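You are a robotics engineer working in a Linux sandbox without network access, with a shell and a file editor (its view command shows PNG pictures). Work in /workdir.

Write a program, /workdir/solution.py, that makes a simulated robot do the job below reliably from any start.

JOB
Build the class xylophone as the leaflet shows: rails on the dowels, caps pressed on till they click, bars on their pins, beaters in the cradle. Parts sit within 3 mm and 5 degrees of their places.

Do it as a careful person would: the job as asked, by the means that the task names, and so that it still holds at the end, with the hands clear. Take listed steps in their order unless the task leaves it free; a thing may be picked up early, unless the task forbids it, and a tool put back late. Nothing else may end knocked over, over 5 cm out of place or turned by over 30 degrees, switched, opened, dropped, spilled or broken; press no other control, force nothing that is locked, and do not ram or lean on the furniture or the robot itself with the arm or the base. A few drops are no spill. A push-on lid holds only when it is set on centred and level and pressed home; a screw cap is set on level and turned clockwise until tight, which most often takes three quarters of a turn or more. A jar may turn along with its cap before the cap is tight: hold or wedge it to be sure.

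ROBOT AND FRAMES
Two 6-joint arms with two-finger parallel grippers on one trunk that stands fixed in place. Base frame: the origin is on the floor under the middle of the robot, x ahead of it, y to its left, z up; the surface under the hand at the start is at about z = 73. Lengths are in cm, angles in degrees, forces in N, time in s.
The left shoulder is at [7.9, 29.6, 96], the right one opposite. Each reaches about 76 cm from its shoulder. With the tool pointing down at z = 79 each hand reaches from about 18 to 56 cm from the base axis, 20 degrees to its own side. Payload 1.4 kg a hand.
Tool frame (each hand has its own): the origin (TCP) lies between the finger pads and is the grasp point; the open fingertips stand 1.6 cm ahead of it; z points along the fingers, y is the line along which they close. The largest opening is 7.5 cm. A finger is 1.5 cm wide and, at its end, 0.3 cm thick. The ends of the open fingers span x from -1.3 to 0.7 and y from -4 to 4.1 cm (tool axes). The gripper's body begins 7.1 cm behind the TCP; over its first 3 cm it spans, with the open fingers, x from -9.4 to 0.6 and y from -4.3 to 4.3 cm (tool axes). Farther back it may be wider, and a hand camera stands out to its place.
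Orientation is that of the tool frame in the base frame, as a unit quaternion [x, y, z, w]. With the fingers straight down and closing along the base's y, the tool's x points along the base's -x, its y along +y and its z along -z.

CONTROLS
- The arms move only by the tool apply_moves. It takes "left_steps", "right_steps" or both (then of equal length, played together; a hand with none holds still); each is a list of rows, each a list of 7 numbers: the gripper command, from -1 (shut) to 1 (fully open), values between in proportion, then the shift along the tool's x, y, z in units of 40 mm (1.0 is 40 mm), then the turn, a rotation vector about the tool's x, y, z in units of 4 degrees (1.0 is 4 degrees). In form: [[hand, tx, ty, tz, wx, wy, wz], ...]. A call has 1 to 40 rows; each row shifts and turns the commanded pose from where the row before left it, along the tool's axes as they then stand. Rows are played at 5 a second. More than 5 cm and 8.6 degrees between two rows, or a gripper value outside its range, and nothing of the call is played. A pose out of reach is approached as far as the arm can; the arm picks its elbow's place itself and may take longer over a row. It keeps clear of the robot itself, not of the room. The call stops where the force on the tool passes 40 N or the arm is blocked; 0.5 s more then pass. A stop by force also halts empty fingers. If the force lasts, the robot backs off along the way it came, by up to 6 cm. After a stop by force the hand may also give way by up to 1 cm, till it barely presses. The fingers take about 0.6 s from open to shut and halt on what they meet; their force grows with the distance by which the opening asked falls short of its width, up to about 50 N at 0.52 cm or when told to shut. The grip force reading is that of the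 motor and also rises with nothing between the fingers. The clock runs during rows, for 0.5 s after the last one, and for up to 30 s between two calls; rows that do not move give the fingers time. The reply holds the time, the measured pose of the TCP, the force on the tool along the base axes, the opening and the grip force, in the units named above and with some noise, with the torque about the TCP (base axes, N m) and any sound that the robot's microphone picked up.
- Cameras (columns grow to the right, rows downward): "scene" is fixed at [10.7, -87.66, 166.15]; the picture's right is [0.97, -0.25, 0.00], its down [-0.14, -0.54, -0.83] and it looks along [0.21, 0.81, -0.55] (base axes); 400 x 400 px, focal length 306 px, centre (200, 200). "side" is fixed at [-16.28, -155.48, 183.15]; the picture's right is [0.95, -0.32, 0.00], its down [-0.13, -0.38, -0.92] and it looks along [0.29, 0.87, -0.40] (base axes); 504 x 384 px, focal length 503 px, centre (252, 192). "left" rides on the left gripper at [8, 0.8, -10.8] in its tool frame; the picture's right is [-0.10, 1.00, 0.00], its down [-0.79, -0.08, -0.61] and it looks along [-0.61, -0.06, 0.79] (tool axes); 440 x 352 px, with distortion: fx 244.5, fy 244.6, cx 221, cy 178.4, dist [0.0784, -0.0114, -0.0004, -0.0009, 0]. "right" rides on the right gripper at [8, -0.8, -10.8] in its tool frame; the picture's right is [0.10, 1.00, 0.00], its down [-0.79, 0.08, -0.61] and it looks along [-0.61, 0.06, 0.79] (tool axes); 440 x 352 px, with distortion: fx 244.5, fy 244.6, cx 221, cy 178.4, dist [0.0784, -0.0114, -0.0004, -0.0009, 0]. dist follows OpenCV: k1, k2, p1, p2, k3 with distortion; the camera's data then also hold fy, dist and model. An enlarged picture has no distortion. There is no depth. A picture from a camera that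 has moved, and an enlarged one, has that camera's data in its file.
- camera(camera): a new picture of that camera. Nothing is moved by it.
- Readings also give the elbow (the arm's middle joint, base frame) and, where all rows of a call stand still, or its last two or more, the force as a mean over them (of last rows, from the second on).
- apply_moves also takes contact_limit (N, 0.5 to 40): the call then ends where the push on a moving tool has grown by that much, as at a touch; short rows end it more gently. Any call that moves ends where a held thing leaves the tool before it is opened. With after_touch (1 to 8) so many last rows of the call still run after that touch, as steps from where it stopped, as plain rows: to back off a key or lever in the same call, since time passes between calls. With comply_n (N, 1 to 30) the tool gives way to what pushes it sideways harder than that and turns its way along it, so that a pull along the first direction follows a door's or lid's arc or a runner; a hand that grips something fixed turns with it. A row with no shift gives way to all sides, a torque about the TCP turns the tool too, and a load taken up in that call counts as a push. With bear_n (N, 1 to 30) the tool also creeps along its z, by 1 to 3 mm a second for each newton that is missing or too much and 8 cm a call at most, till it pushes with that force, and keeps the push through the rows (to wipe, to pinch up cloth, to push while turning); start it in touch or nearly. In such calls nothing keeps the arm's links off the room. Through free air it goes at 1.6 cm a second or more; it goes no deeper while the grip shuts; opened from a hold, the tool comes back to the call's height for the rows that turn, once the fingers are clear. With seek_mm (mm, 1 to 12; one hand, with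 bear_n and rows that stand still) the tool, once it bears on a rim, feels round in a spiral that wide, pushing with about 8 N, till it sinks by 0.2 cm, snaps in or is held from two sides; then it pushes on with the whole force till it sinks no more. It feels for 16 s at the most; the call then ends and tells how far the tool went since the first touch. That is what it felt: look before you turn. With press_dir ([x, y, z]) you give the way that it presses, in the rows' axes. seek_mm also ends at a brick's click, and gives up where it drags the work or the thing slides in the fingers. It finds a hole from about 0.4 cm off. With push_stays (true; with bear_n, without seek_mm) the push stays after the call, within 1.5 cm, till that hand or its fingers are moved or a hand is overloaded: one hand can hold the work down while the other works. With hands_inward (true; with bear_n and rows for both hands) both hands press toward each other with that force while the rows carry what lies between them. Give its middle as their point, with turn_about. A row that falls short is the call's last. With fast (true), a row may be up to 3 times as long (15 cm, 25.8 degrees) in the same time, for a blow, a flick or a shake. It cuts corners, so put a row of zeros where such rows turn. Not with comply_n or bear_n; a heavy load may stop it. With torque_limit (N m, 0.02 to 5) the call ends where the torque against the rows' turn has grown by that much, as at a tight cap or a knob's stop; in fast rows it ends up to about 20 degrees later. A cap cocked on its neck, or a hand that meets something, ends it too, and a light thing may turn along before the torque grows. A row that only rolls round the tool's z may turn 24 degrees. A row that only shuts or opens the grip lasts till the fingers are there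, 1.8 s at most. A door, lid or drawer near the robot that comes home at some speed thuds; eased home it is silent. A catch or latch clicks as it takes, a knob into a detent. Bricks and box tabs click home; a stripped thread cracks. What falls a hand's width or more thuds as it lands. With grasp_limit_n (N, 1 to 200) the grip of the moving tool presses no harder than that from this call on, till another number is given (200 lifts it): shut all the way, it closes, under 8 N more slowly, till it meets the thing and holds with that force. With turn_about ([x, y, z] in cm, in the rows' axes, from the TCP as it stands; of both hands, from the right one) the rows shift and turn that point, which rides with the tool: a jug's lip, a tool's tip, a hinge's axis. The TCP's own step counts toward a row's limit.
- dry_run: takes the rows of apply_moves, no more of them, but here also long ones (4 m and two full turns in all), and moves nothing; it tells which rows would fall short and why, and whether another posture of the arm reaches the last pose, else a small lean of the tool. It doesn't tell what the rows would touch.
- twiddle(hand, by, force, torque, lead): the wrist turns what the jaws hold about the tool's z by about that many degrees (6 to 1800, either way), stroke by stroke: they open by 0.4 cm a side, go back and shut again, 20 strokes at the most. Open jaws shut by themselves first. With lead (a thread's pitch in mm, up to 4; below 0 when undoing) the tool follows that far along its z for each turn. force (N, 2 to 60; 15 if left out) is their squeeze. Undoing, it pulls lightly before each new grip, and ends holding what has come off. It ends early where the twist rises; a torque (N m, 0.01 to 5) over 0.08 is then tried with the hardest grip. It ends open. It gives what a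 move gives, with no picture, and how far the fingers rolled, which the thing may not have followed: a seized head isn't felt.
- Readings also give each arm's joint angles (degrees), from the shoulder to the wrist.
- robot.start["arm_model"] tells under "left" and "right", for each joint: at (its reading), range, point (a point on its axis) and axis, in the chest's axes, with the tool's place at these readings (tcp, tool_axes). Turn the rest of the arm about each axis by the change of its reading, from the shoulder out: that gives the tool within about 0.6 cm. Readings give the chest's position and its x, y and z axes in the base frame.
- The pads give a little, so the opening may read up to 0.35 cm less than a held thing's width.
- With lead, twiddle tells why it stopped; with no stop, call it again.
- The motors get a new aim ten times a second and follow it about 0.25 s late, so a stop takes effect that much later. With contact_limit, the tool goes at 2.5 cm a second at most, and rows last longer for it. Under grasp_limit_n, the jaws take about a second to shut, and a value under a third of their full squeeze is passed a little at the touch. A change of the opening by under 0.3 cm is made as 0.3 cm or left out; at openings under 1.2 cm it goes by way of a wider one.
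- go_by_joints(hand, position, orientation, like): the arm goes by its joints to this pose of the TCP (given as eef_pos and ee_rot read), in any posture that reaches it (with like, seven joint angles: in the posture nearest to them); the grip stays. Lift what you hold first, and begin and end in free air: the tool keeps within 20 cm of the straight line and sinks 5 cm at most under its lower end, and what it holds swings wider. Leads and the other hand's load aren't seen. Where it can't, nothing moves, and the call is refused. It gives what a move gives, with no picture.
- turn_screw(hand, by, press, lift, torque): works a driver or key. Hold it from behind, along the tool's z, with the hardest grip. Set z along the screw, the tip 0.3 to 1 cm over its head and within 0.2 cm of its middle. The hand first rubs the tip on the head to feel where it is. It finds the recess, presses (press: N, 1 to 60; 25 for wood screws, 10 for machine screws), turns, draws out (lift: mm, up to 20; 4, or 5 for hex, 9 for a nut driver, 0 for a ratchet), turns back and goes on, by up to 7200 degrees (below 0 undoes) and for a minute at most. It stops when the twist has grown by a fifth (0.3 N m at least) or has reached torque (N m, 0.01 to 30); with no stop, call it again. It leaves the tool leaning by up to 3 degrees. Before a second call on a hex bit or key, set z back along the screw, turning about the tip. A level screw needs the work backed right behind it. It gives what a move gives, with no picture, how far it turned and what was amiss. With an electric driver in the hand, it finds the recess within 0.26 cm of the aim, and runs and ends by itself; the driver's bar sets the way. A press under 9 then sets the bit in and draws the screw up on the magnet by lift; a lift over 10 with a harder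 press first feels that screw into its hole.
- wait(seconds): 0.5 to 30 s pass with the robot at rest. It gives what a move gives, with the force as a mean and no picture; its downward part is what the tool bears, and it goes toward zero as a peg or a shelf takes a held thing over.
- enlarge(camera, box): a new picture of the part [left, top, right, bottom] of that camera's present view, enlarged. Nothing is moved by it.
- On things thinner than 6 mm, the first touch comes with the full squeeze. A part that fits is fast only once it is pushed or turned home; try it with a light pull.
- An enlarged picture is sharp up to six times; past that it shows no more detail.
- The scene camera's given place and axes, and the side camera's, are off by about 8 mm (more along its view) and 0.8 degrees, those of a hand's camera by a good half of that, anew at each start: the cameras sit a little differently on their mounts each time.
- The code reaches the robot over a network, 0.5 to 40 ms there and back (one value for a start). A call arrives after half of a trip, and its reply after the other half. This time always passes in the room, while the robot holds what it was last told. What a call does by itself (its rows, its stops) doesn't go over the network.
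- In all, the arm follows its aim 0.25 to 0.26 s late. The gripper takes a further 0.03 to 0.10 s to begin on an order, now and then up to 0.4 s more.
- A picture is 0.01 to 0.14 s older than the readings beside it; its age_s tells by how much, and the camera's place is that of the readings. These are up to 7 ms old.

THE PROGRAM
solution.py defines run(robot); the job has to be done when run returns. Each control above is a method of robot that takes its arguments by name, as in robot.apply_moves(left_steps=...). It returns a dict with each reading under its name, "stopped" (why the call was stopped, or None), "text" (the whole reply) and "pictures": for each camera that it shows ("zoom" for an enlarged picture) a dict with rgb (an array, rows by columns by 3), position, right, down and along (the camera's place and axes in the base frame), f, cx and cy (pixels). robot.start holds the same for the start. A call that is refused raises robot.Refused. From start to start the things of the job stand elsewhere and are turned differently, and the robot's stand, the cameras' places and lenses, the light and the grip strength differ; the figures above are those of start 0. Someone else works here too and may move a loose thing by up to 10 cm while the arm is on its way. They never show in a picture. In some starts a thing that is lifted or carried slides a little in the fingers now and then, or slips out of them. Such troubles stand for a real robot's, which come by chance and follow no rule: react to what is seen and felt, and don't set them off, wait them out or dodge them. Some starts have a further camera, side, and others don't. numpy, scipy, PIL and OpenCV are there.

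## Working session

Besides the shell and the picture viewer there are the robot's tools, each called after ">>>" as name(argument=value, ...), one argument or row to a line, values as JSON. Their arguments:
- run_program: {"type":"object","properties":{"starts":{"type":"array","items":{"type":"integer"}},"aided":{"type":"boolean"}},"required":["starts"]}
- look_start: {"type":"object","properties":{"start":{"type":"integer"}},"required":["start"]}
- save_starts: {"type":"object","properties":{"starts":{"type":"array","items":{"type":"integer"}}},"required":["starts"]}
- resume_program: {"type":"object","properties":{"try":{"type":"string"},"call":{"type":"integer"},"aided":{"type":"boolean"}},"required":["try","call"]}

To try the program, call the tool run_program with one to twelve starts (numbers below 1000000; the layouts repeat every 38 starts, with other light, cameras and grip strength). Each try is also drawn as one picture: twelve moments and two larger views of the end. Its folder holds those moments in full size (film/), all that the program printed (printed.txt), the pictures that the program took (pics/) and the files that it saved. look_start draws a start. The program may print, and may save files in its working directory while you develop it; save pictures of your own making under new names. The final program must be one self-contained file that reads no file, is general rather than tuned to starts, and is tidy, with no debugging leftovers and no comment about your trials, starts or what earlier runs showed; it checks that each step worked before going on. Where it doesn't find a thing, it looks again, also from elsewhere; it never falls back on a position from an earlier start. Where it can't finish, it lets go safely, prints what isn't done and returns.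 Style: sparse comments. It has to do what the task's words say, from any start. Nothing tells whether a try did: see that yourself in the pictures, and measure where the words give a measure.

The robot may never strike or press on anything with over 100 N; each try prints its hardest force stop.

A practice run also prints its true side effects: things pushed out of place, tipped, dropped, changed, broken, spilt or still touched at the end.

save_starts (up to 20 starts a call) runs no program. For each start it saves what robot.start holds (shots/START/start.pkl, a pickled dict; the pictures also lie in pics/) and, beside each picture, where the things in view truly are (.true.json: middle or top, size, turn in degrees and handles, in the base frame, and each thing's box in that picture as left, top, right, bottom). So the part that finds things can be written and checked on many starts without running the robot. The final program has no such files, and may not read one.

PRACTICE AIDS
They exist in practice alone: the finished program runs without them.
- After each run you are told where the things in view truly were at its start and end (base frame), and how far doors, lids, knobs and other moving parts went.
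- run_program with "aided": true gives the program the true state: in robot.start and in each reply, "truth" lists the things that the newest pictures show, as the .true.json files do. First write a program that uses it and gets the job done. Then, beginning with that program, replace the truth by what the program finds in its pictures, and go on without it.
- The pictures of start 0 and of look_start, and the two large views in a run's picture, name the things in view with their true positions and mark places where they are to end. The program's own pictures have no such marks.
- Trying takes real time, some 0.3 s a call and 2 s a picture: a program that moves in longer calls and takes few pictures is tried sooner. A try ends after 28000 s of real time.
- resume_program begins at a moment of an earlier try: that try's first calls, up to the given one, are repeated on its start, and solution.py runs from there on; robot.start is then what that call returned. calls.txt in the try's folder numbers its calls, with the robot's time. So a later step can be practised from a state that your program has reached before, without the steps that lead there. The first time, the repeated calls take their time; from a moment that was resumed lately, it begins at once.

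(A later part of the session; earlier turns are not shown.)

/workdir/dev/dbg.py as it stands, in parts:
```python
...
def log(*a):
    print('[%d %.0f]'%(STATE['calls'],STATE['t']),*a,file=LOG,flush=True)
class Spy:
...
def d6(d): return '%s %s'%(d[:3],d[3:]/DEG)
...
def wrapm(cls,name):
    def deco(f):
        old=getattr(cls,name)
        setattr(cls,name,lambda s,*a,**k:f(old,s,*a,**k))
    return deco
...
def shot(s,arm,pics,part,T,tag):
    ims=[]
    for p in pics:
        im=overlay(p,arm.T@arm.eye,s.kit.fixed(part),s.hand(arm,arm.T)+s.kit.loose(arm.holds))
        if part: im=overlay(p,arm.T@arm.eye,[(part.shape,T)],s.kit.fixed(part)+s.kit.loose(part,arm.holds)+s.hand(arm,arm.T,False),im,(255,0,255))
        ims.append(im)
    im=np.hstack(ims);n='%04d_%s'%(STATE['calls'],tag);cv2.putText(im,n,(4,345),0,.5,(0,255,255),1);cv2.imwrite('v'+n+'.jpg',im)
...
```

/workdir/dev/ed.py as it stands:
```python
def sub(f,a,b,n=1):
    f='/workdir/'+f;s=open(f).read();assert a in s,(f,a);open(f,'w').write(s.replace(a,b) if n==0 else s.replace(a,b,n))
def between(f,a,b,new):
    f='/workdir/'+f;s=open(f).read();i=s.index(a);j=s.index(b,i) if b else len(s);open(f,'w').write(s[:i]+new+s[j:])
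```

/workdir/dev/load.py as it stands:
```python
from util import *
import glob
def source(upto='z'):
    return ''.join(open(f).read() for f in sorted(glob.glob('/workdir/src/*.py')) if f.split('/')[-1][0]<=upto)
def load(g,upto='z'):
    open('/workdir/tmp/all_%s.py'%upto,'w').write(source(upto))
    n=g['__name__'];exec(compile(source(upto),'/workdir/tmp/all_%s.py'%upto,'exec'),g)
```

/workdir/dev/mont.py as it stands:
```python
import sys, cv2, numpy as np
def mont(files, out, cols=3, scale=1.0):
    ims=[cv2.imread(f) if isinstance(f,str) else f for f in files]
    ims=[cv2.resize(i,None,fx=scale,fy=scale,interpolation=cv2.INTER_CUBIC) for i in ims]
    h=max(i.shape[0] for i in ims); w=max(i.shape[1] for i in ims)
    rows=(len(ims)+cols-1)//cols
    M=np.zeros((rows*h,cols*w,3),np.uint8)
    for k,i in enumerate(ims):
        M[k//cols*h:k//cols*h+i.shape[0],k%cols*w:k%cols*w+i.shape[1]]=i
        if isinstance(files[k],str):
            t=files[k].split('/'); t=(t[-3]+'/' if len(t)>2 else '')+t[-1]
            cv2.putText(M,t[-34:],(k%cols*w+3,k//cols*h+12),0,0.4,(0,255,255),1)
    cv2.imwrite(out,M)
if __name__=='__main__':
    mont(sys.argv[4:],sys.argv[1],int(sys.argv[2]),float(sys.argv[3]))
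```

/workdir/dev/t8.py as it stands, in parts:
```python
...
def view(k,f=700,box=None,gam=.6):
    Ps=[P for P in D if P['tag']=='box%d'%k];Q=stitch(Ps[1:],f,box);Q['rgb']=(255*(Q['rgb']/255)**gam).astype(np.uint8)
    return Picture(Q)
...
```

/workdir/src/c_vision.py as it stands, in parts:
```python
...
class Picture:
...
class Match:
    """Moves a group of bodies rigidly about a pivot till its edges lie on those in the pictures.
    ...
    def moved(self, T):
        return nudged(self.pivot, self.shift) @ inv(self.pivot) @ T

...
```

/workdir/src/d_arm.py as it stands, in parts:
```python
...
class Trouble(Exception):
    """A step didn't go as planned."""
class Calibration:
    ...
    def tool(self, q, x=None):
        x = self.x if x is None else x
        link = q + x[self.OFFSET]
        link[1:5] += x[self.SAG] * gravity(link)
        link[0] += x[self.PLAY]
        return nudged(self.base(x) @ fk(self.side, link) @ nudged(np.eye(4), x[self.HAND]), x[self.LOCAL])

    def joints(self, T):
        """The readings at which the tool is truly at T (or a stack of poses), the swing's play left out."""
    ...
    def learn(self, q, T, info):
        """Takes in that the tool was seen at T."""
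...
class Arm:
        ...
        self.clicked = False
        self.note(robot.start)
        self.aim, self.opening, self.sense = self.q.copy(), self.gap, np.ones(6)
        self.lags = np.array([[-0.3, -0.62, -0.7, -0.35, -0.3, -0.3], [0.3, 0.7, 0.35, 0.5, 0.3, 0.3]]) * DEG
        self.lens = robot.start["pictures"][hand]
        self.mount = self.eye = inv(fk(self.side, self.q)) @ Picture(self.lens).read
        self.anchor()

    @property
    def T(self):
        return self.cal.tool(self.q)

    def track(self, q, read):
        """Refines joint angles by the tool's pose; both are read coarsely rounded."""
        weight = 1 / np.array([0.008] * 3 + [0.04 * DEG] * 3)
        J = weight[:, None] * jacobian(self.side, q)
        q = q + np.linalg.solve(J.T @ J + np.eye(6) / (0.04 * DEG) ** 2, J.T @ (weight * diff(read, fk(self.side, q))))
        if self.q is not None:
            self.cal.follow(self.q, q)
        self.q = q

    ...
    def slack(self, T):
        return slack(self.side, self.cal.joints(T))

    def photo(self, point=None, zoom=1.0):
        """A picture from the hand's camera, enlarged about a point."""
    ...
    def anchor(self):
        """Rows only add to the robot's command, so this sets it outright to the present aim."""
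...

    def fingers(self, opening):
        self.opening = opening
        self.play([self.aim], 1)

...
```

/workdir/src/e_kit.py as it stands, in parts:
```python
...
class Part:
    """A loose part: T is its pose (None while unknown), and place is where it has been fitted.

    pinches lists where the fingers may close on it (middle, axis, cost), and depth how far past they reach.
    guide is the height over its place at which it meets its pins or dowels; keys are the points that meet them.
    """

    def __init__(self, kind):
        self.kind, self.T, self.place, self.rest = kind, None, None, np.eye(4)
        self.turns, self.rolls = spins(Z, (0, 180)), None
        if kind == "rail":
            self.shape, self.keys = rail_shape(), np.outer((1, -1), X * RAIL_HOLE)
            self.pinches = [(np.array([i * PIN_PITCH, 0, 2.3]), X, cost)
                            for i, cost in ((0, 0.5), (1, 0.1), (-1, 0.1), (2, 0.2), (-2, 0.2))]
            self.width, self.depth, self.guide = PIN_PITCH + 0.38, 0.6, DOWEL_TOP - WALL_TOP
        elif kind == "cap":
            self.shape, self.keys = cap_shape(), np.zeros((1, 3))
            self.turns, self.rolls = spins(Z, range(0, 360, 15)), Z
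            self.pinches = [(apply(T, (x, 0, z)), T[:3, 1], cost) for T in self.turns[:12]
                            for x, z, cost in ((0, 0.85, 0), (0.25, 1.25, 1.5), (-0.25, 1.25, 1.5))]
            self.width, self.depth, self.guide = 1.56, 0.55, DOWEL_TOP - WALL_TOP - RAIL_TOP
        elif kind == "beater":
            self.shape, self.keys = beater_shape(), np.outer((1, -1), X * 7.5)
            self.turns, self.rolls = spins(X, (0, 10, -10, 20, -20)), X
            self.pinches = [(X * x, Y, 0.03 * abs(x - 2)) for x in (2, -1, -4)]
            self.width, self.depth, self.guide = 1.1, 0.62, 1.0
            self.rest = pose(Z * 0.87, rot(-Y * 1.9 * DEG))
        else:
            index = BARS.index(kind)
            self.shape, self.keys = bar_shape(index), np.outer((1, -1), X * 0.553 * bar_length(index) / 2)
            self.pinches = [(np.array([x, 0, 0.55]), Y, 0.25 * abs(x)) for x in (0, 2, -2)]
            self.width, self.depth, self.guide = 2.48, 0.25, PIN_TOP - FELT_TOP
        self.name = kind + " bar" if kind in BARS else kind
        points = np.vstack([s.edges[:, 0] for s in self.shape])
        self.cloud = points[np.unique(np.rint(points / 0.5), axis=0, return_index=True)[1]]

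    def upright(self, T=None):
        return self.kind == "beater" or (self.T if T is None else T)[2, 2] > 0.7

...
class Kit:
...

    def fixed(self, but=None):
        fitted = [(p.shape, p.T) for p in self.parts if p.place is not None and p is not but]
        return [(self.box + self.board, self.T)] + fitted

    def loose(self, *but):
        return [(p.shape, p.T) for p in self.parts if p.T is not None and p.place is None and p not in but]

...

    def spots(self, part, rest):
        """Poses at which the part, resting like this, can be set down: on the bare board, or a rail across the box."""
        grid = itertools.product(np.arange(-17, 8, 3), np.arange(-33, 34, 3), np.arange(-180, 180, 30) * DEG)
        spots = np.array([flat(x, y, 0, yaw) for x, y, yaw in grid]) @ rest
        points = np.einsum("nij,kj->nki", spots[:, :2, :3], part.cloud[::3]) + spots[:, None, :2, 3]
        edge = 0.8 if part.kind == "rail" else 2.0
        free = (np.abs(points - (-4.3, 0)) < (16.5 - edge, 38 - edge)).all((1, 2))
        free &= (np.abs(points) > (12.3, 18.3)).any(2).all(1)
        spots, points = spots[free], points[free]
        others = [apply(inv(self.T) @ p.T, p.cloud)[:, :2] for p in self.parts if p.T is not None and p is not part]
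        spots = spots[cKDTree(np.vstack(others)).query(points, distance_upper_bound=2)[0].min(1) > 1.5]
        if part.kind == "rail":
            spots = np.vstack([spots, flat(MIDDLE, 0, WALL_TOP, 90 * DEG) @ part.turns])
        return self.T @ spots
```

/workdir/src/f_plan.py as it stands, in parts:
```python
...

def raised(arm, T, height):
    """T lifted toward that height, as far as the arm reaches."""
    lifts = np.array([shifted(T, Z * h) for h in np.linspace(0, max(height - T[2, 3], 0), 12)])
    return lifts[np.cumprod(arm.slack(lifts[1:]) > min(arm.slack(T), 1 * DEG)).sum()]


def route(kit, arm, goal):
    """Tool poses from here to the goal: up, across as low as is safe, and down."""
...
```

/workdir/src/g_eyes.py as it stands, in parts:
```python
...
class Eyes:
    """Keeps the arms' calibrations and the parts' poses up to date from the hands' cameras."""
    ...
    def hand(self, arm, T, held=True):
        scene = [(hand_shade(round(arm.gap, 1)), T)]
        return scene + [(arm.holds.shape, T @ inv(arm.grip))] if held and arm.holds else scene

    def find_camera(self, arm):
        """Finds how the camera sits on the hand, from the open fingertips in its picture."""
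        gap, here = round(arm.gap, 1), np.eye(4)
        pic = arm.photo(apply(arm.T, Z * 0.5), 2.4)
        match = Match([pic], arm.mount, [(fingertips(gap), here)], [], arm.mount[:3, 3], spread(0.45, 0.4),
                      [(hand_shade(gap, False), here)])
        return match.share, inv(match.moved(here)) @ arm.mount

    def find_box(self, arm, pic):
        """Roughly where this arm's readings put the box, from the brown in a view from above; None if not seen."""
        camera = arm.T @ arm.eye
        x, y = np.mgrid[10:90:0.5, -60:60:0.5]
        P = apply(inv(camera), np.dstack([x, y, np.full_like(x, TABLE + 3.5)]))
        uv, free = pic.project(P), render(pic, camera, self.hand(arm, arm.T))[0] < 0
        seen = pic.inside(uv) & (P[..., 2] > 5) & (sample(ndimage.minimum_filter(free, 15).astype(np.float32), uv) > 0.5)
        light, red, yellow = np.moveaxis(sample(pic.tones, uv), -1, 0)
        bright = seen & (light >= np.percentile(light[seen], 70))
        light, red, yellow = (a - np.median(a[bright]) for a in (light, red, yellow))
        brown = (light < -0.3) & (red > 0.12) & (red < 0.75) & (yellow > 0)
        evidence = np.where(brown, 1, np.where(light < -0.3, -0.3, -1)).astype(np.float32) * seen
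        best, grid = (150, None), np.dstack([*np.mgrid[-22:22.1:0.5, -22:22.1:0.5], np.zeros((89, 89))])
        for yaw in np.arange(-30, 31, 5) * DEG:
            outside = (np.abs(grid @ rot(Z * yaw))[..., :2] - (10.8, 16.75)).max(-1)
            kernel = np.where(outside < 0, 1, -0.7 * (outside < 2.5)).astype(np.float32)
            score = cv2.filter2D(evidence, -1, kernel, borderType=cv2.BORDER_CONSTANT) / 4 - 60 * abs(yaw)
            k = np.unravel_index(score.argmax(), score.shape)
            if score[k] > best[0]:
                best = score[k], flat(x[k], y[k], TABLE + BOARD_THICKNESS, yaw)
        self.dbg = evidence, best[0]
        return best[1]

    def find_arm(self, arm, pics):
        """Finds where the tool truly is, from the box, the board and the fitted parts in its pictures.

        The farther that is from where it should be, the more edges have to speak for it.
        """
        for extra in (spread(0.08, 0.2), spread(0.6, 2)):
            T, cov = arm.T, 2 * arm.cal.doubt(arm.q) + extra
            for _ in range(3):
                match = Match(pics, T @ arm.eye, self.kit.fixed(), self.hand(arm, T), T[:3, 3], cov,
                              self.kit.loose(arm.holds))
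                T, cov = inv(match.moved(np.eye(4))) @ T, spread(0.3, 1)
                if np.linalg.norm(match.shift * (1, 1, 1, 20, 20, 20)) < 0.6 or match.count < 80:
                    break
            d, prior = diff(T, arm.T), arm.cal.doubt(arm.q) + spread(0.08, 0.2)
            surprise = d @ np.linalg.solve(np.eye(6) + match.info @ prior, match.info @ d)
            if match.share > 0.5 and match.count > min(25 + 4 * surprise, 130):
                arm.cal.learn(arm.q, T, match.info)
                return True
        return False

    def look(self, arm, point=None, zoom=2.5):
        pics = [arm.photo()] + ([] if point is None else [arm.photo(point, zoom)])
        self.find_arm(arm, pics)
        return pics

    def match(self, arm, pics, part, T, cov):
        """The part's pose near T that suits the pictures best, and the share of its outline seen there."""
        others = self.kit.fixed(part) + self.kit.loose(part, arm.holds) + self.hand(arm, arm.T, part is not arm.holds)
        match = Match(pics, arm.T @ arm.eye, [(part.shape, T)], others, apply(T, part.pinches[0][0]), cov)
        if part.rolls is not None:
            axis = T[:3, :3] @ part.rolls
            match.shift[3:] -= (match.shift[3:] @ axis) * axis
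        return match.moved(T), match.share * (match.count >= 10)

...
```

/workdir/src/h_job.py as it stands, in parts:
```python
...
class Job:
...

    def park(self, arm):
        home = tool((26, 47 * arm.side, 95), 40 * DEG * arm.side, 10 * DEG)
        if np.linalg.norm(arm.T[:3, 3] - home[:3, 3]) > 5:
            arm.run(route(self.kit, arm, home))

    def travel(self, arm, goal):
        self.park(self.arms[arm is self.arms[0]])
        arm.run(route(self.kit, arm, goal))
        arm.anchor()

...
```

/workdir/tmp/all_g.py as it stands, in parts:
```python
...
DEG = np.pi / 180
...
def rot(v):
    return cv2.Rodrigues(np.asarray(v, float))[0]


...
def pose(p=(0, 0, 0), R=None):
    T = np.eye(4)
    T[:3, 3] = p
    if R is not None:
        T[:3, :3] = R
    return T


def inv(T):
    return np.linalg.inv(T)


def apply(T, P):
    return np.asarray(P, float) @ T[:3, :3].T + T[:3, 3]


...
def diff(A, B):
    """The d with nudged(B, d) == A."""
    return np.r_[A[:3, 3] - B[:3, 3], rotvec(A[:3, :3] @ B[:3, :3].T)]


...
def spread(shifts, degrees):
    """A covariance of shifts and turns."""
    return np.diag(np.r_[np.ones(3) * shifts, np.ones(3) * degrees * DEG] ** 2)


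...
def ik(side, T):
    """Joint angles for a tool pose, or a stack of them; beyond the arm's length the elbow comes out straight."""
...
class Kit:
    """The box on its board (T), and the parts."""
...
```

View /workdir/tmp/m.png

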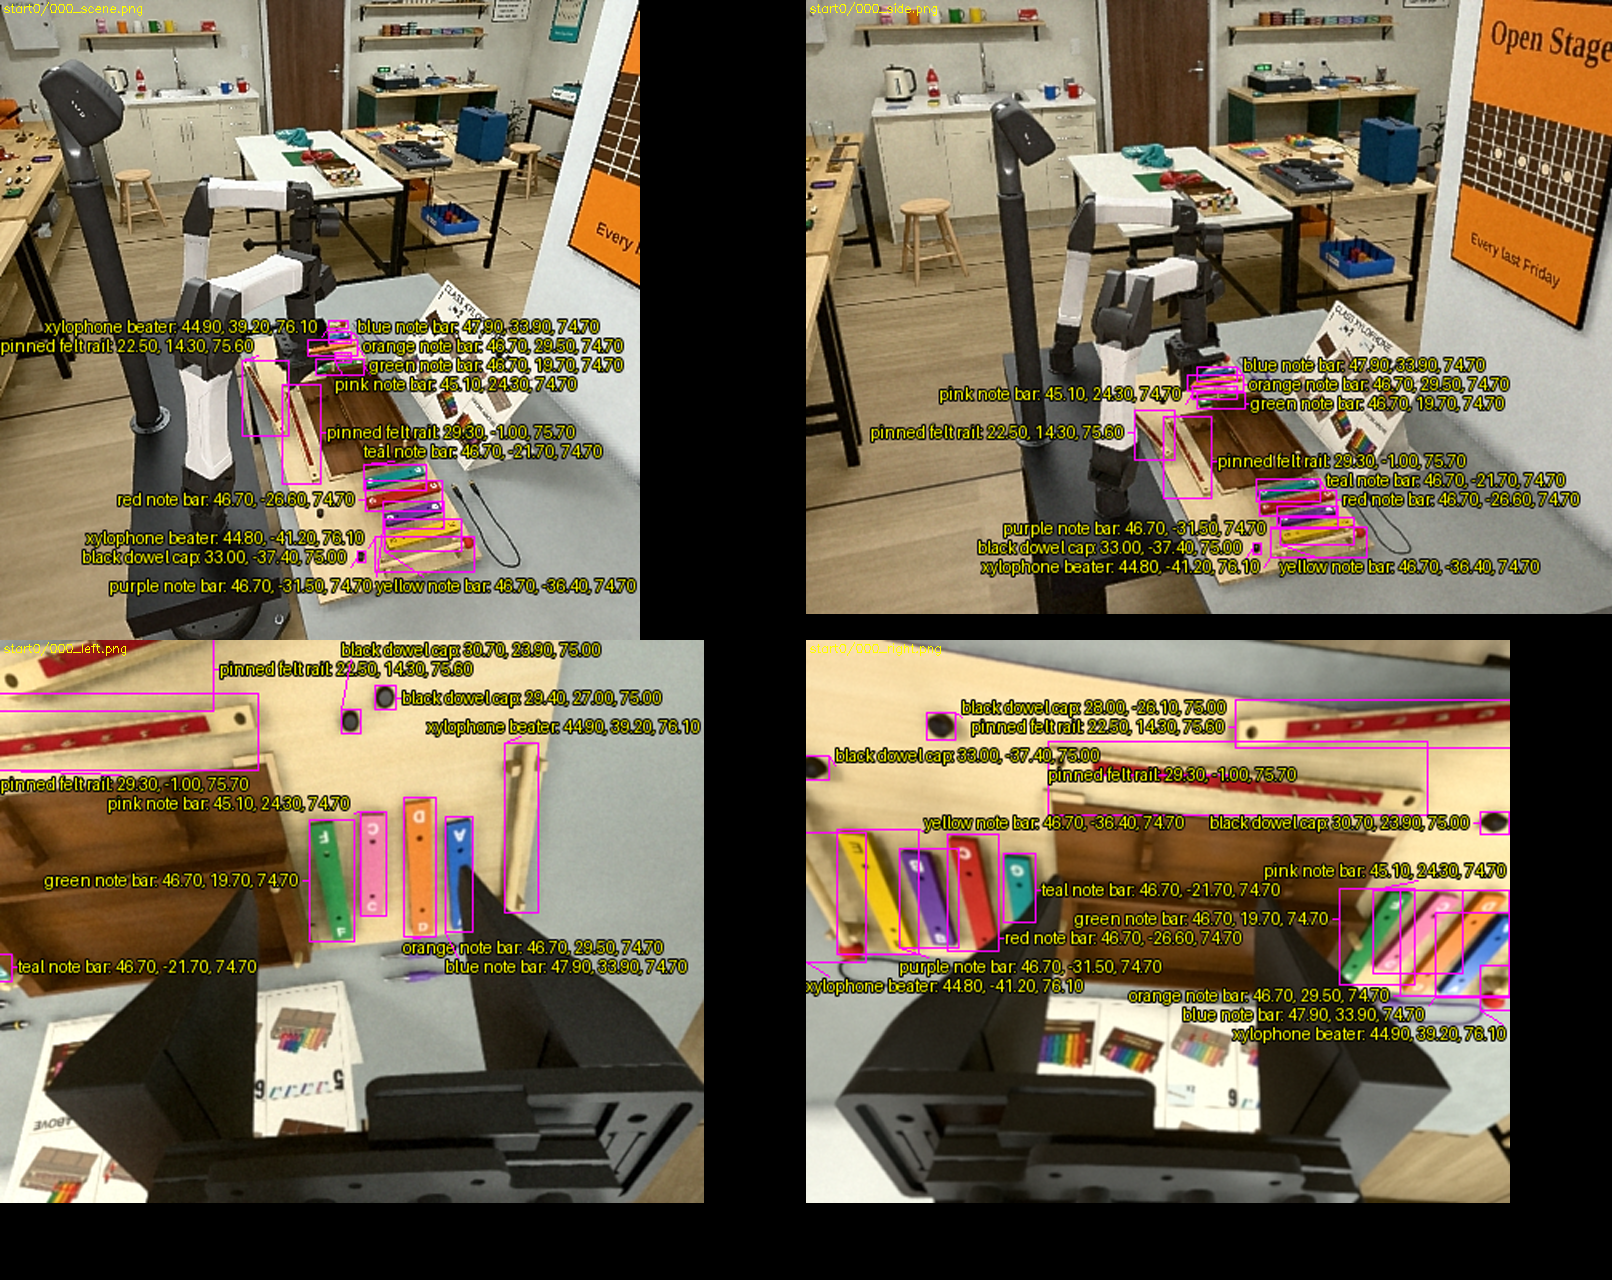

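```bash
cd /workdir/dev; cat > /tmp/e.py <<'EOF'
from ed import *
sub('src/d_arm.py','''    def fingers(self, opening):''','''    def swing(self, goal):
        """Goes by the joints, high over everything."""
        self.aim = self.cal.joints(goal)
        self.anchor()

    def fingers(self, opening):''')
between('src/e_kit.py','    def fixed(self, but=None):','    def spots(','''    def landmarks(self):
        """What stands firmly enough to tell where a camera is."""
        return [(self.box + self.board, self.T)] + [(p.shape, p.T) for p in self.parts if p.firm]

    def others(self, *but):
        return [(p.shape, p.T) for p in self.parts if p.T is not None and not p.firm and p not in but]

    def obstacles(self, but=None):
        return self.landmarks() + self.others(but) + [(self.around, self.T)]

''')
sub('src/e_kit.py','''    def upright(self''','''    @property
    def firm(self):
        return self.fitted and self.kind in ("rail", "cap")

    def upright(self''')
sub('src/e_kit.py','self.kind, self.T, self.place, self.rest = kind, None, None, np.eye(4)','self.kind, self.T, self.fitted, self.rest, self.mark = kind, None, False, np.eye(4), np.zeros(3)')
sub('src/e_kit.py','''            self.rest = pose(Z * 0.87, rot(-Y * 1.9 * DEG))''','''            self.rest, self.mark = pose(Z * 0.87, rot(-Y * 1.9 * DEG)), X * 9''')
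sub('src/e_kit.py','"""A loose part: T is its pose (None while unknown), and place is where it has been fitted.','"""A part: T is its pose (None while unknown), rest its pose on a flat top, and mark its plainest spot.')
sub('src/g_eyes.py','self.kit.fixed(), self.hand(arm, T)','self.kit.landmarks(), self.hand(arm, T)')
sub('src/g_eyes.py','self.kit.loose(arm.holds))','self.kit.others(arm.holds))')
sub('src/g_eyes.py','self.kit.fixed(part) + self.kit.loose(part, arm.holds)','self.kit.landmarks() + self.kit.others(part, arm.holds)')
between('src/g_eyes.py','    def find_box(','        x, y = np.mgrid','''    def find_box(self, arm):
        """Looks for the box's brown from above and sets the arm's calibration roughly by it; tells whether it is seen."""
        pic, camera = arm.photo(), arm.T @ arm.eye
''')
sub('src/g_eyes.py','(150, None)','(300, None)')
between('src/g_eyes.py','        self.dbg = evidence','    def find_arm(','''        box = best[1]
        if box is None:
            return False
        if self.kit.T is None:
            self.kit.T = pose(box[:3, 3])
        H = np.eye(6)
        H[:3, 3:] = np.cross(box[:3, 3] - arm.T[:3, 3], np.eye(3))
        H = H[[0, 1, 5]] / np.array([[1.5], [1.5], [5 * DEG]])
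        arm.cal.learn(arm.q, self.kit.T @ inv(box) @ arm.T, H.T @ H)
        return self.find_arm(arm, [pic])

''')
sub('src/f_plan.py','''def raised(''','''def view(arm, point, height):
    """A tool pose that high over the point from which the camera sees it past the fingers; None if out of reach."""
    bearing = np.arctan2(point[1] - 30 * arm.side, point[0] - 6)
    angles = np.array(list(itertools.product(np.arange(-75, 76, 15), np.arange(-25, 41, 5)))) * DEG
    poses = np.array([tool((0, 0, point[2] + height), yaw, pitch) for yaw, pitch in angles])
    cameras = poses @ arm.eye
    rays = cameras[:, :3, :3] @ (0, -0.25, 1)
    poses[:, :2, 3] = (point - cameras[:, :3, 3] + rays * (cameras[:, 2, 3:] - point[2]) / rays[:, 2:])[:, :2]
    cost = np.abs(angles - (0.3 * bearing, 0)) @ (0.4, 1) + np.where(arm.slack(poses) > 5 * DEG, 0, np.inf)
    return poses[cost.argmin()] if np.isfinite(cost).any() else None


def raised(''')
between('src/h_job.py','    def park(','    def travel(','''    def home(self, arm):
        return tool((26, 47 * arm.side, 95), 40 * DEG * arm.side, 10 * DEG)

    def park(self, arm):
        if np.linalg.norm(arm.T[:3, 3] - self.home(arm)[:3, 3]) > 8:
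            arm.run(route(self.kit, arm, self.home(arm)))

    def find_bearings(self, arm):
        """Finds how the arm's camera sits, and then where the box is."""
        found = []
        for T in [self.home(arm)] + [tool((x, y * arm.side, 95), 0, 5 * DEG) for x, y in ((30, 35), (30, 25), (38, 42))]:
            arm.swing(T)
            found.append(self.eyes.find_camera(arm))
            if found[-1][0] > 0.8:
                break
        arm.eye = max(found, key=lambda f: f[0])[1]
        for x, y in ((30, 8), (34, 20), (34, -4), (40, 10), (30, 32)):
            arm.swing(tool((x, y * arm.side, 97), 0, 5 * DEG))
            if self.eyes.find_box(arm):
                return
        raise Trouble("the box isn't seen")

    def look_at(self, arm, point, height=19):
        goal = view(arm, point, height)
        if goal is not None:
            self.travel(arm, goal)
            self.eyes.scan(arm)

    def survey(self):
        for arm in self.arms:
            arm.swing(self.home(arm))
        for arm in self.arms:
            self.find_bearings(arm)
            for x, y in ((-16, 8), (-15, 30), (4, 30)):
                self.look_at(arm, apply(self.kit.T, (x, y * arm.side, 0)))
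            self.park(arm)

''')
sub('dev/dbg.py','s.kit.fixed(part),s.hand(arm,arm.T)+s.kit.loose(arm.holds))','s.kit.landmarks(),s.hand(arm,arm.T)+s.kit.others(arm.holds))')
sub('dev/dbg.py','s.kit.fixed(part)+s.kit.loose(part,arm.holds)','s.kit.landmarks()+s.kit.others(part,arm.holds)')
EOF
python3 /tmp/e.py 2>&1 || (cp /tmp/e.py ./e_tmp.py; python3 e_tmp.py; rm e_tmp.py)
cat > x6.py <<'EOF'
def _scan(s,arm):
    pics=s.look(arm);p=pics[0];m=STATE['match']
    SAVE.append(dict(hand=arm.hand,rgb=p.rgb,f=p.f,centre=p.centre,T=arm.T,eye=arm.eye,gap=arm.gap,kit=s.kit.T,truth=STATE['last'],share=m.share,count=m.count))
    shot(s,arm,pics,None,None,'view')
Eyes.scan=_scan
@wrapm(Eyes,'find_camera')
def _(old,s,arm):
    r=old(s,arm);log('eye',arm.hand,'%.2f'%r[0],d6(diff(r[1],arm.mount)));return r
def run(robot):
    job=Job(Spy(robot));kit=job.kit;t0=time.time()
    try:
        job.survey()
        for arm in job.arms[::-1]:
            for x,y in ((20,35),(5,50)): job.look_at(arm,apply(kit.T,(x,y*arm.side,0)))
    except Exception: traceback.print_exc(limit=-3)
    pickle.dump(SAVE,open('views.pkl','wb'));print(kit.T[:3,3],'t %.0f real %.0f'%(STATE['t'],time.time()-t0),' '.join('%.2f/%d'%(v['share'],v['count']) for v in SAVE))
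EOF
cd ..; python3 dev/build.py dbg x6
```

```text
Traceback (most recent call last):
  File "/tmp/e.py", line 1, in <module>
    from ed import *
ModuleNotFoundError: No module named 'ed'
1339 lines
```

>>> run_program(
  starts=[76,89,95],
  aided=true,
)

```text
start 76: the program ran to its end; ended at 50 s after 45 calls; force stops 0; side effects: none; picture: runs/021_start76/film.png
truly, at the start (base frame, cm): pinned felt rail middle [22.5, 14.3, 75.6], turned 98.0 degrees; pinned felt rail middle [29.3, -1.0, 75.7], turned -90.0 degrees; red note bar middle [46.7, -26.6, 74.7], turned -90.0 degrees; orange note bar middle [46.7, 29.5, 74.7], turned -90.0 degrees; yellow note bar middle [46.7, -36.4, 74.7], turned -90.0 degrees; green note bar middle [46.7, 19.7, 74.7], turned -90.0 degrees; teal note bar middle [46.7, -21.7, 74.7], turned -90.0 degrees; blue note bar middle [47.9, 33.9, 74.7], turned 93.0 degrees; purple note bar middle [46.7, -31.5, 74.7], turned -90.0 degrees; pink note bar middle [45.1, 24.3, 74.7], turned 84.0 degrees; xylophone beater middle [44.9, 39.2, 76.1], turned 91.0 degrees; xylophone beater middle [44.8, -41.2, 76.1], turned 91.0 degrees; black dowel cap middle [30.7, 23.9, 75.0], turned 81.0 degrees; black dowel cap middle [29.4, 27.0, 75.0], turned -72.0 degrees; black dowel cap middle [28.0, -26.1, 75.0], turned 169.0 degrees; xylophone work board middle [39.6, -1.0, 74.8], turned -90.0 degrees
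truly, at the end (base frame, cm): pinned felt rail middle [22.5, 14.3, 75.6], turned 98.0 degrees; pinned felt rail middle [29.3, -1.0, 75.7], turned -90.0 degrees; red note bar middle [46.7, -26.6, 74.7], turned -90.0 degrees; orange note bar middle [46.7, 29.5, 74.7], turned -90.0 degrees; yellow note bar middle [46.7, -36.4, 74.7], turned -90.0 degrees; green note bar middle [46.7, 19.7, 74.7], turned -90.0 degrees; teal note bar middle [46.7, -21.7, 74.7], turned -90.0 degrees; blue note bar middle [47.9, 33.9, 74.7], turned 93.0 degrees; purple note bar middle [46.7, -31.5, 74.7], turned -90.0 degrees; pink note bar middle [45.1, 24.3, 74.7], turned 84.0 degrees; xylophone beater middle [44.9, 39.2, 76.1], turned 91.0 degrees; xylophone beater middle [44.8, -41.2, 76.1], turned 91.0 degrees; black dowel cap middle [30.7, 23.9, 75.0], turned 81.0 degrees; black dowel cap middle [29.4, 27.0, 75.0], turned -72.0 degrees; black dowel cap middle [33.0, -37.4, 75.0], turned 25.0 degrees; purple patch lead middle [61.1, 38.0, 73.3]
[44.  -2.5 74.2] t 50 real 33 0.75/133 0.73/82 0.85/140 0.81/132 0.85/78 0.88/138 0.75/47 0.70/24 0.74/41 0.64/29

start 89: the program ran to its end; ended at 52 s after 45 calls; force stops 0; side effects: none; picture: runs/021_start89/film.png
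truly, at the start (base frame, cm): pinned felt rail middle [19.7, -16.4, 73.4], turned -90.0 degrees; pinned felt rail middle [27.5, -5.0, 75.7], turned -95.0 degrees; red note bar middle [46.7, -36.6, 74.7], turned -90.0 degrees; orange note bar middle [46.7, 19.5, 74.7], turned -90.0 degrees; yellow note bar middle [46.7, -46.4, 74.7], turned -90.0 degrees; green note bar middle [46.7, 9.7, 74.7], turned -90.0 degrees; teal note bar middle [30.2, -44.4, 74.7], turned 89.0 degrees; blue note bar middle [46.7, 24.4, 74.7], turned -90.0 degrees; purple note bar middle [46.7, -41.5, 74.7], turned -90.0 degrees; pink note bar middle [46.7, 14.6, 74.7], turned -90.0 degrees; xylophone beater middle [44.9, 29.2, 76.1], turned 91.0 degrees; xylophone beater middle [44.8, -51.2, 76.1], turned 91.0 degrees; black dowel cap middle [32.1, 20.6, 75.0], turned -45.0 degrees; black dowel cap middle [31.2, 24.5, 75.0], turned 10.0 degrees; black dowel cap middle [29.0, -31.5, 75.0], turned 54.0 degrees; black dowel cap middle [29.5, -35.7, 75.0], turned 66.0 degrees
truly, at the end (base frame, cm): pinned felt rail middle [19.7, -16.4, 73.4], turned -90.0 degrees; pinned felt rail middle [27.5, -5.0, 75.7], turned -95.0 degrees; red note bar middle [46.7, -36.6, 74.7], turned -90.0 degrees; orange note bar middle [46.7, 19.5, 74.7], turned -90.0 degrees; yellow note bar middle [46.7, -46.4, 74.7], turned -90.0 degrees; green note bar middle [46.7, 9.7, 74.7], turned -90.0 degrees; teal note bar middle [30.2, -44.4, 74.7], turned 89.0 degrees; blue note bar middle [46.7, 24.4, 74.7], turned -90.0 degrees; purple note bar middle [46.7, -41.5, 74.7], turned -90.0 degrees; pink note bar middle [46.7, 14.6, 74.7], turned -90.0 degrees; xylophone beater middle [44.9, 29.2, 76.1], turned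 91.0 degrees; xylophone beater middle [44.8, -51.2, 76.1], turned 91.0 degrees; black dowel cap middle [32.1, 20.6, 75.0], turned -45.0 degrees; black dowel cap middle [31.2, 24.5, 75.0], turned 10.0 degrees; black dowel cap middle [29.5, -35.7, 75.0], turned 66.0 degrees; purple patch lead middle [61.1, 28.0, 73.3]
[ 44.5 -12.5  74.2] t 52 real 34 0.73/128 0.79/125 0.89/144 0.82/198 0.80/136 0.68/110 0.58/35 0.78/22 0.74/54 0.61/31

start 95: the program ran to its end; ended at 47 s after 45 calls; force stops 0; side effects: none; picture: runs/021_start95/film.png
truly, at the start (base frame, cm): pinned felt rail middle [35.3, -11.0, 75.7], turned -90.0 degrees; pinned felt rail middle [39.3, -11.0, 75.7], turned -90.0 degrees; red note bar middle [56.7, -36.6, 74.7], turned -90.0 degrees; orange note bar middle [56.7, 19.5, 74.7], turned -90.0 degrees; yellow note bar middle [56.7, -46.4, 74.7], turned -90.0 degrees; green note bar middle [56.7, 9.7, 74.7], turned -90.0 degrees; teal note bar middle [56.7, -31.7, 74.7], turned -90.0 degrees; blue note bar middle [56.7, 24.4, 74.7], turned -90.0 degrees; purple note bar middle [56.7, -41.5, 74.7], turned -90.0 degrees; pink note bar middle [56.7, 14.6, 74.7], turned -90.0 degrees; xylophone beater middle [54.9, 29.2, 76.1], turned 91.0 degrees; xylophone beater middle [54.8, -51.2, 76.1], turned 91.0 degrees; black dowel cap middle [47.7, 24.2, 75.0], turned 164.0 degrees; black dowel cap middle [37.8, 20.9, 75.0], turned -88.0 degrees; black dowel cap middle [44.4, -46.6, 75.0], turned 142.0 degrees; xylophone work board middle [49.6, -11.0, 74.8], turned -90.0 degrees
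truly, at the end (base frame, cm): pinned felt rail middle [35.3, -11.0, 75.7], turned -90.0 degrees; pinned felt rail middle [39.3, -11.0, 75.7], turned -90.0 degrees; red note bar middle [56.7, -36.6, 74.7], turned -90.0 degrees; orange note bar middle [56.7, 19.5, 74.7], turned -90.0 degrees; yellow note bar middle [56.7, -46.4, 74.7], turned -90.0 degrees; green note bar middle [56.7, 9.7, 74.7], turned -90.0 degrees; teal note bar middle [56.7, -31.7, 74.7], turned -90.0 degrees; blue note bar middle [56.7, 24.4, 74.7], turned -90.0 degrees; purple note bar middle [56.7, -41.5, 74.7], turned -90.0 degrees; pink note bar middle [56.7, 14.6, 74.7], turned -90.0 degrees; xylophone beater middle [54.9, 29.2, 76.1], turned 91.0 degrees; xylophone beater middle [54.8, -51.2, 76.1], turned 91.0 degrees; black dowel cap middle [47.7, 24.2, 75.0], turned 164.0 degrees; black dowel cap middle [37.8, 20.9, 75.0], turned -88.0 degrees; black dowel cap middle [44.4, -46.6, 75.0], turned 142.0 degrees; black dowel cap middle [67.9, -42.2, 73.8], turned 140.0 degrees
[49.5 -7.  74.2] t 47 real 31 0.90/150 0.86/110 0.81/133 0.85/141 0.88/117 0.77/137 0.86/82 0.68/23 0.83/70 0.60/36
```

```bash
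cd /workdir; head -40 runs/021_start95/log.txt; python3 dev/mont.py tmp/m.png 4 1 $(ls runs/021_start95/v*view.jpg) $(ls runs/021_start89/v*view.jpg | head -6)
```

```text
[6 5] eye left 0.93 [-0.03  0.    0.14] [ 0.24 -0.08 -0.34]
[8 6]   reg l OK 0.88/254 [-4.95  2.18  0.71] [-3.87 -5.21 -1.22] sd [0.07 0.09 0.09]
[11 9]   reg l OK 0.90/150 [-0.08  0.19 -0.63] [-0.09  0.45  0.09] sd [0.06 0.08 0.11]
[14 12]   reg l OK 0.86/110 [-0.04  0.34 -0.15] [ 0.52 -0.12 -0.05] sd [0.09 0.11 0.09]
[17 15]   reg l OK 0.81/133 [-0.07 -0.07  0.02] [-0.28 -0.11 -0.08] sd [0.06 0.08 0.05]
[20 19] eye right 0.97 [ 0.3   0.19 -0.51] [-0.27 -0.12  0.16]
[22 21]   reg r OK 0.86/175 [-1.85  1.81  0.46] [ 1.17 -0.09 -3.8 ] sd [0.12 0.11 0.16]
[25 24]   reg r OK 0.85/141 [0.34 0.03 0.01] [-0.21 -0.42 -0.31] sd [0.07 0.09 0.11]
[28 27]   reg r OK 0.88/117 [-0.11 -0.05 -0.14] [ 0.56 -0.19 -0.14] sd [0.11 0.13 0.1 ]
[31 30]   reg r OK 0.77/137 [ 0.04  0.06 -0.01] [ 0.23  0.22 -0.09] sd [0.07 0.07 0.05]
[35 36]   reg r OK 0.86/82 [ 0.04 -0.02 -0.03] [ 0.05  0.01 -0.09] sd [0.08 0.07 0.06]
[38 38]   reg r FAIL 0.68/23 [0. 0. 0.] [0. 0. 0.] sd [0.11 0.14 0.11]
[42 44]   reg l FAIL 0.83/70 [0. 0. 0.] [0. 0. 0.] sd [0.11 0.16 0.11]
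[45 47]   reg l OK 0.60/36 [-0.03  0.08 -0.01] [ 0.03 -0.01  0.09] sd [0.1  0.09 0.12]
```

View /workdir/tmp/m.png

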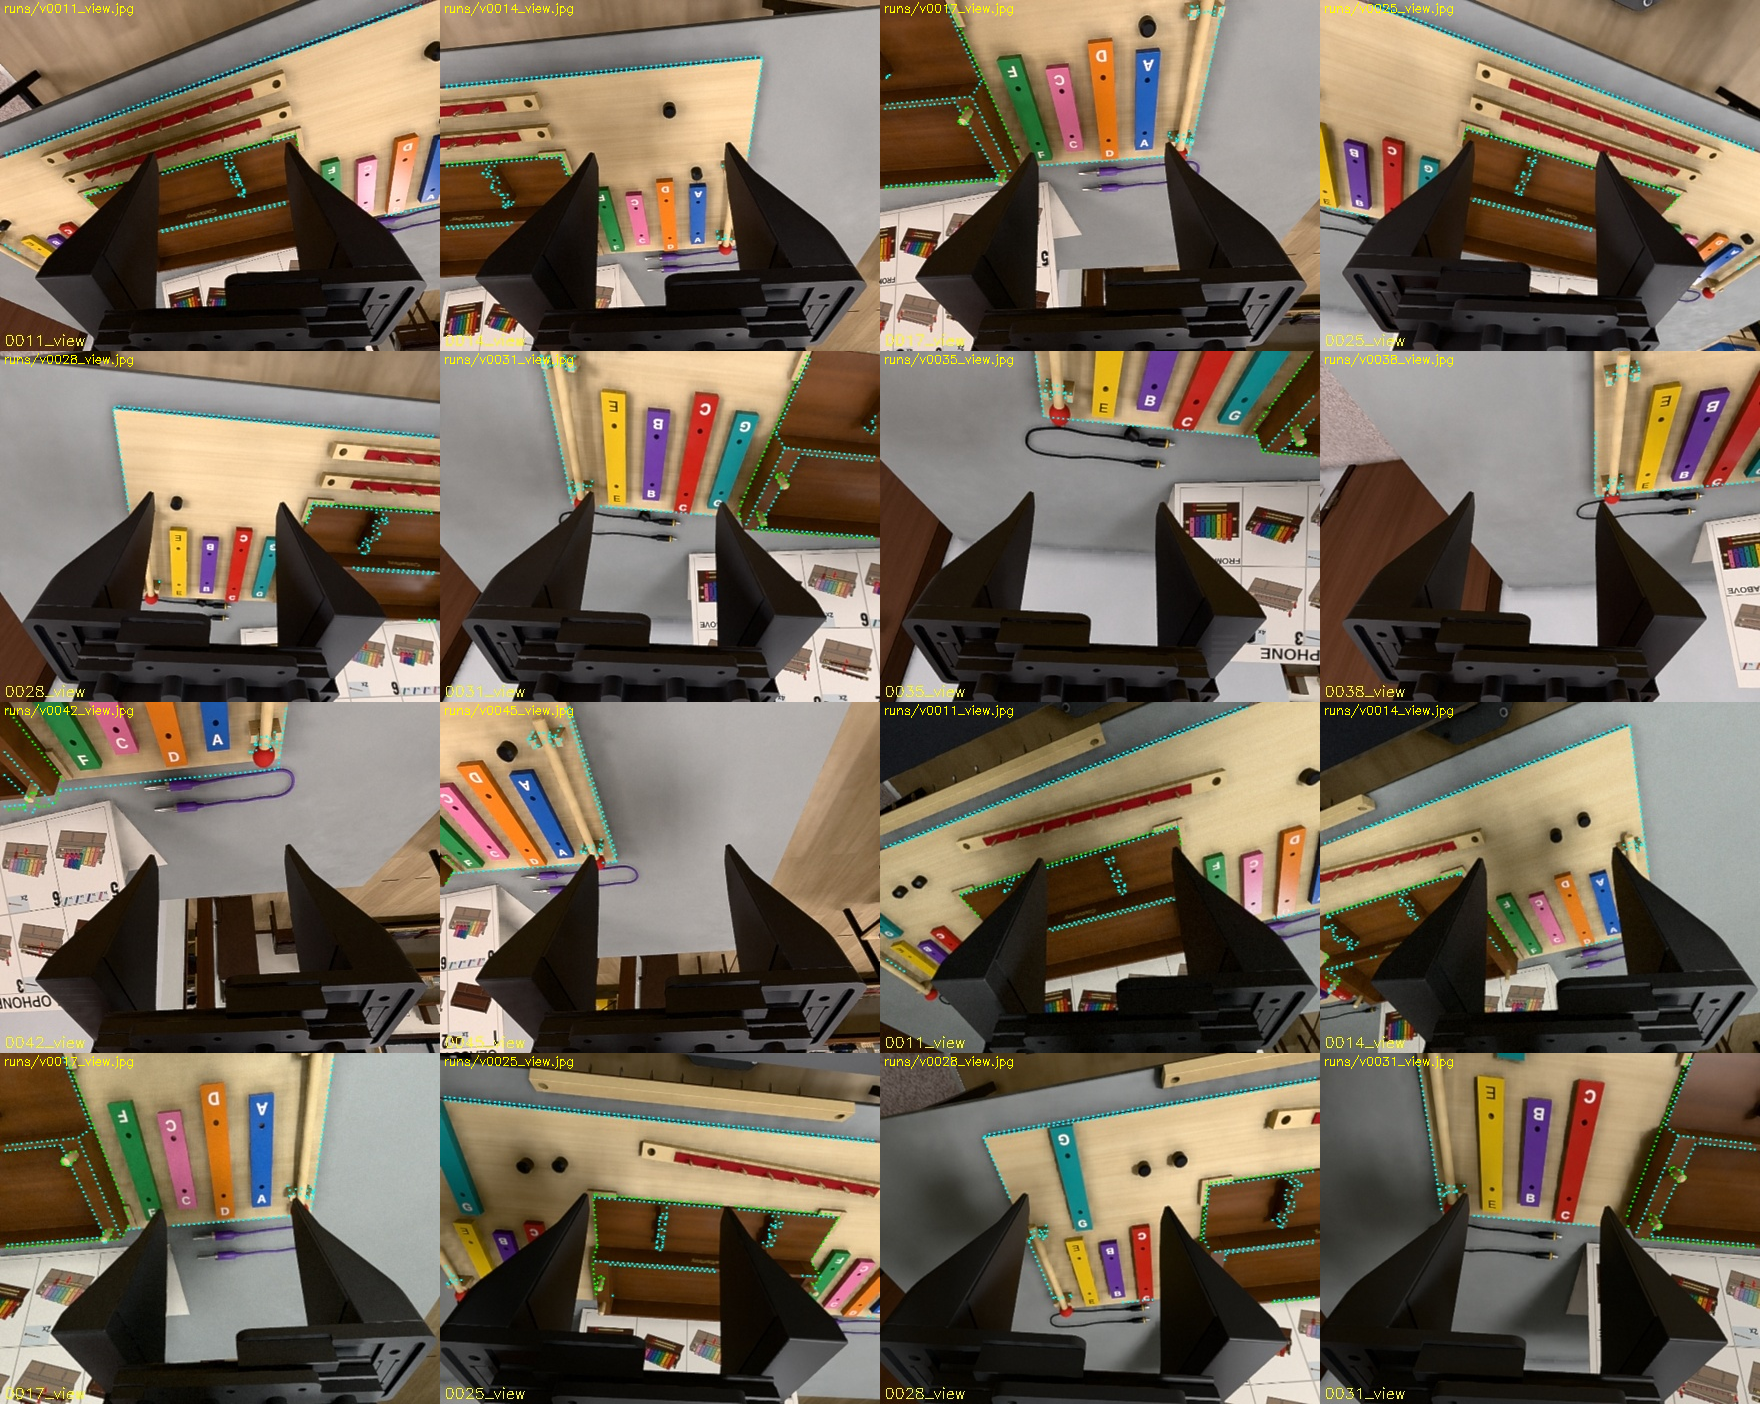

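```bash
cd /workdir/dev; cat > views.py <<'EOF'
from load import *
import glob,time
load(globals(),'g')
class FA:
    holds=None
    def __init__(s,v):
        s.T,s.eye,s.gap,s.hand=v['T'],v['eye'],v['gap'],v['hand'];s.side=1 if s.hand=='left' else -1
def pic_of(v):
    return Picture(dict(rgb=v['rgb'],f=v['f'],cx=v['centre'][0]+.5,cy=v['centre'][1]+.5,position=[0,0,0],right=X,down=Y,along=Z))
def views(d): return pickle.load(open(d+'/views.pkl','rb'))
EOF
cat > t31.py <<'EOF'
from views import *
np.set_printoptions(precision=2,suppress=True,linewidth=200)
for d in sorted(glob.glob('/workdir/runs/021_*')):
  for v in views(d)[6:]:
    kit=Kit();kit.T=v['kit'];e=Eyes(kit);a=FA(v);T=a.T
    m=Match([pic_of(v)],T@a.eye,kit.landmarks(),e.hand(a,T),T[:3,3],spread(.6,2))
    dd=diff(inv(m.moved(np.eye(4)))@T,T);print(a.hand,T[:3,3],'pitch %.0f'%(np.arcsin(-T[2,0])/DEG),'%.2f/%d'%(m.share,m.count),dd[:3],dd[3:]/DEG,ik(a.side,T)/DEG)
EOF
timeout 100 python3 t31.py; grep reg ../runs/021_start76/log.txt ../runs/021_start89/log.txt | cut -d: -f2; sed -n 38,45p ../runs/021_start95/calls.txt | cut -c1-300
```

```text
right [ 52.29 -37.58  93.15] pitch 15 0.74/47 [ 0.01 -0.01 -0.01] [0.02 0.02 0.  ] [ -9.32  42.67 -33.71  66.38  -2.49  -9.21]
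right [ 42.08 -50.67  93.21] pitch 5 0.71/25 [-0.1  -0.04  0.01] [ 0.17 -0.04 -0.1 ] [-28.85  38.92 -27.42  73.62  -1.14 -13.5 ]
left [53.19 33.31 93.2 ] pitch 15 0.77/43 [-0.2   0.63  0.8 ] [ 0.06  0.55 -0.11] [  3.99  43.17 -34.59  66.1    0.97   3.9 ]
left [44.29 47.99 93.26] pitch 0 0.68/32 [-0.19  0.07  0.2 ] [-0.06 -0.08  0.03] [ 22.9   46.85 -40.49  83.5    0.06  22.58]
right [ 52.91 -48.34  93.32] pitch 15 0.59/43 [-0.34 -0.08  0.93] [1.83 0.37 1.  ] [-21.36  58.46 -62.9   80.29  -5.34 -20.56]
right [ 40.31 -60.87  93.64] pitch 10 0.78/21 [-0.06 -0.05 -0.01] [ 0.06 -0.17  0.04] [-41.19  46.97 -42.51  76.28  -4.29 -25.37]
left [55.58 23.45 93.23] pitch 10 0.76/57 [-1.37  1.15  0.24] [0.87 4.03 0.24] [ -7.25  65.84 -76.24  90.72  -1.09  -7.2 ]
left [44.31 38.43 93.06] pitch -1 0.63/32 [-0.32  0.03  0.12] [ 0.01 -0.19  0.3 ] [ 11.15  39.72 -27.51  79.09  -0.11  10.88]
right [ 52.37 -42.97  93.2 ] pitch 25 0.86/81 [-0.03  0.   -0.03] [ 0.04 -0.08 -0.08] [-16.7   34.88 -19.44  50.73  -7.07 -15.23]
right [ 40.34 -54.45  92.9 ] pitch 20 0.69/23 [-0.33  0.2   0.1 ] [ 0.08  0.15 -0.54] [-36.22  25.73  -5.79  51.81  -7.05 -19.75]
left [52.41 28.71 93.02] pitch 24 0.84/70 [ 0.29 -0.11  0.51] [-0.33 -1.51 -0.07] [ -1.74  30.44 -12.06  47.24  -0.77  -1.4 ]
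left [42.56 43.78 92.95] pitch 14 0.57/35 [-0.24 -0.34  0.  ] [ 0.36 -0.37  0.42] [20.53 23.35 -3.01 56.26  4.72 19.4 ]
[8 7]   reg l OK 0.84/253 [ 0.2  -1.07  0.35] [ 3.09  0.72 -2.11] sd [0.08 0.08 0.08]
[11 10]   reg l OK 0.75/133 [ 0.31  0.08 -0.29] [ 0.08 -0.04  0.12] sd [0.07 0.08 0.1 ]
[14 13]   reg l OK 0.73/82 [0.14 0.66 0.29] [-0.33  0.07  0.34] sd [0.12 0.12 0.09]
[17 17]   reg l OK 0.85/140 [-0.06  0.33 -0.41] [-0.13  0.05  0.01] sd [0.06 0.08 0.05]
[22 22]   reg r OK 0.82/225 [-1.46 -0.33  0.23] [-0.01 -2.29  1.54] sd [0.08 0.1  0.09]
[25 25]   reg r OK 0.81/132 [ 0.12 -0.12 -0.1 ] [-0.01 -0.01 -0.08] sd [0.07 0.09 0.1 ]
[28 28]   reg r OK 0.85/78 [-0.22 -0.49  0.3 ] [ 0.52  0.21 -0.26] sd [0.14 0.16 0.11]
[31 31]   reg r OK 0.88/138 [ 0.03 -0.19 -0.37] [0.15 0.07 0.04] sd [0.06 0.08 0.04]
[35 38]   reg r OK 0.75/47 [ 0.01 -0.03 -0.02] [-0.03 -0.03 -0.03] sd [0.08 0.09 0.06]
[38 40]   reg r FAIL 0.70/24 [0. 0. 0.] [0. 0. 0.] sd [0.11 0.14 0.12]
[42 47]   reg l OK 0.74/41 [-0.09  0.17 -0.1 ] [0.19 0.08 0.04] sd [0.08 0.09 0.07]
[45 50]   reg l OK 0.64/29 [ 0.02 -0.09  0.05] [-0.04 -0.01 -0.01] sd [0.11 0.08 0.12]
[8 7]   reg l OK 0.81/176 [ 0.59 -0.94  0.12] [ 4.48  0.35 -1.49] sd [0.09 0.09 0.07]
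[11 10]   reg l OK 0.73/128 [ 0.78  0.   -0.03] [ 0.3  -0.26 -0.  ] sd [0.07 0.08 0.08]
[14 13]   reg l OK 0.79/125 [0.21 0.28 0.1 ] [0.28 0.27 0.12] sd [0.08 0.07 0.09]
[17 17]   reg l OK 0.89/144 [-0.02  0.18 -0.28] [0.07 0.22 0.12] sd [0.06 0.07 0.05]
[22 22]   reg r OK 0.84/239 [-0.89 -0.58  0.14] [-0.26 -0.72 -1.52] sd [0.07 0.11 0.07]
[25 25]   reg r OK 0.82/198 [ 0.46 -0.25 -0.01] [-0.07 -0.08 -0.23] sd [0.08 0.07 0.1 ]
[28 28]   reg r OK 0.80/136 [-0.14  0.01 -0.1 ] [ 0.85  0.01 -0.07] sd [0.07 0.11 0.07]
[31 32]   reg r OK 0.68/110 [ 0.09 -0.07 -0.2 ] [ 0.15 -0.1  -0.1 ] sd [0.06 0.06 0.04]
[35 38]   reg r OK 0.58/35 [-0.05 -0.09 -0.04] [-0.03  0.04 -0.09] sd [0.09 0.07 0.06]
[38 42]   reg r FAIL 0.78/22 [0. 0. 0.] [0. 0. 0.] sd [0.11 0.12 0.11]
[42 49]   reg l FAIL 0.74/54 [0. 0. 0.] [0. 0. 0.] sd [0.17 0.17 0.13]
[45 52]   reg l OK 0.61/31 [-0.08  0.03 -0.05] [-0.    0.2   0.01] sd [0.09 0.09 0.13]
38 38.4 s enlarge
39 40.6 s apply_moves
40 43.5 s apply_moves
41 44.2 s go_by_joints
42 44.2 s enlarge
43 46.5 s apply_moves
44 47.2 s go_by_joints
45 47.2 s enlarge
```

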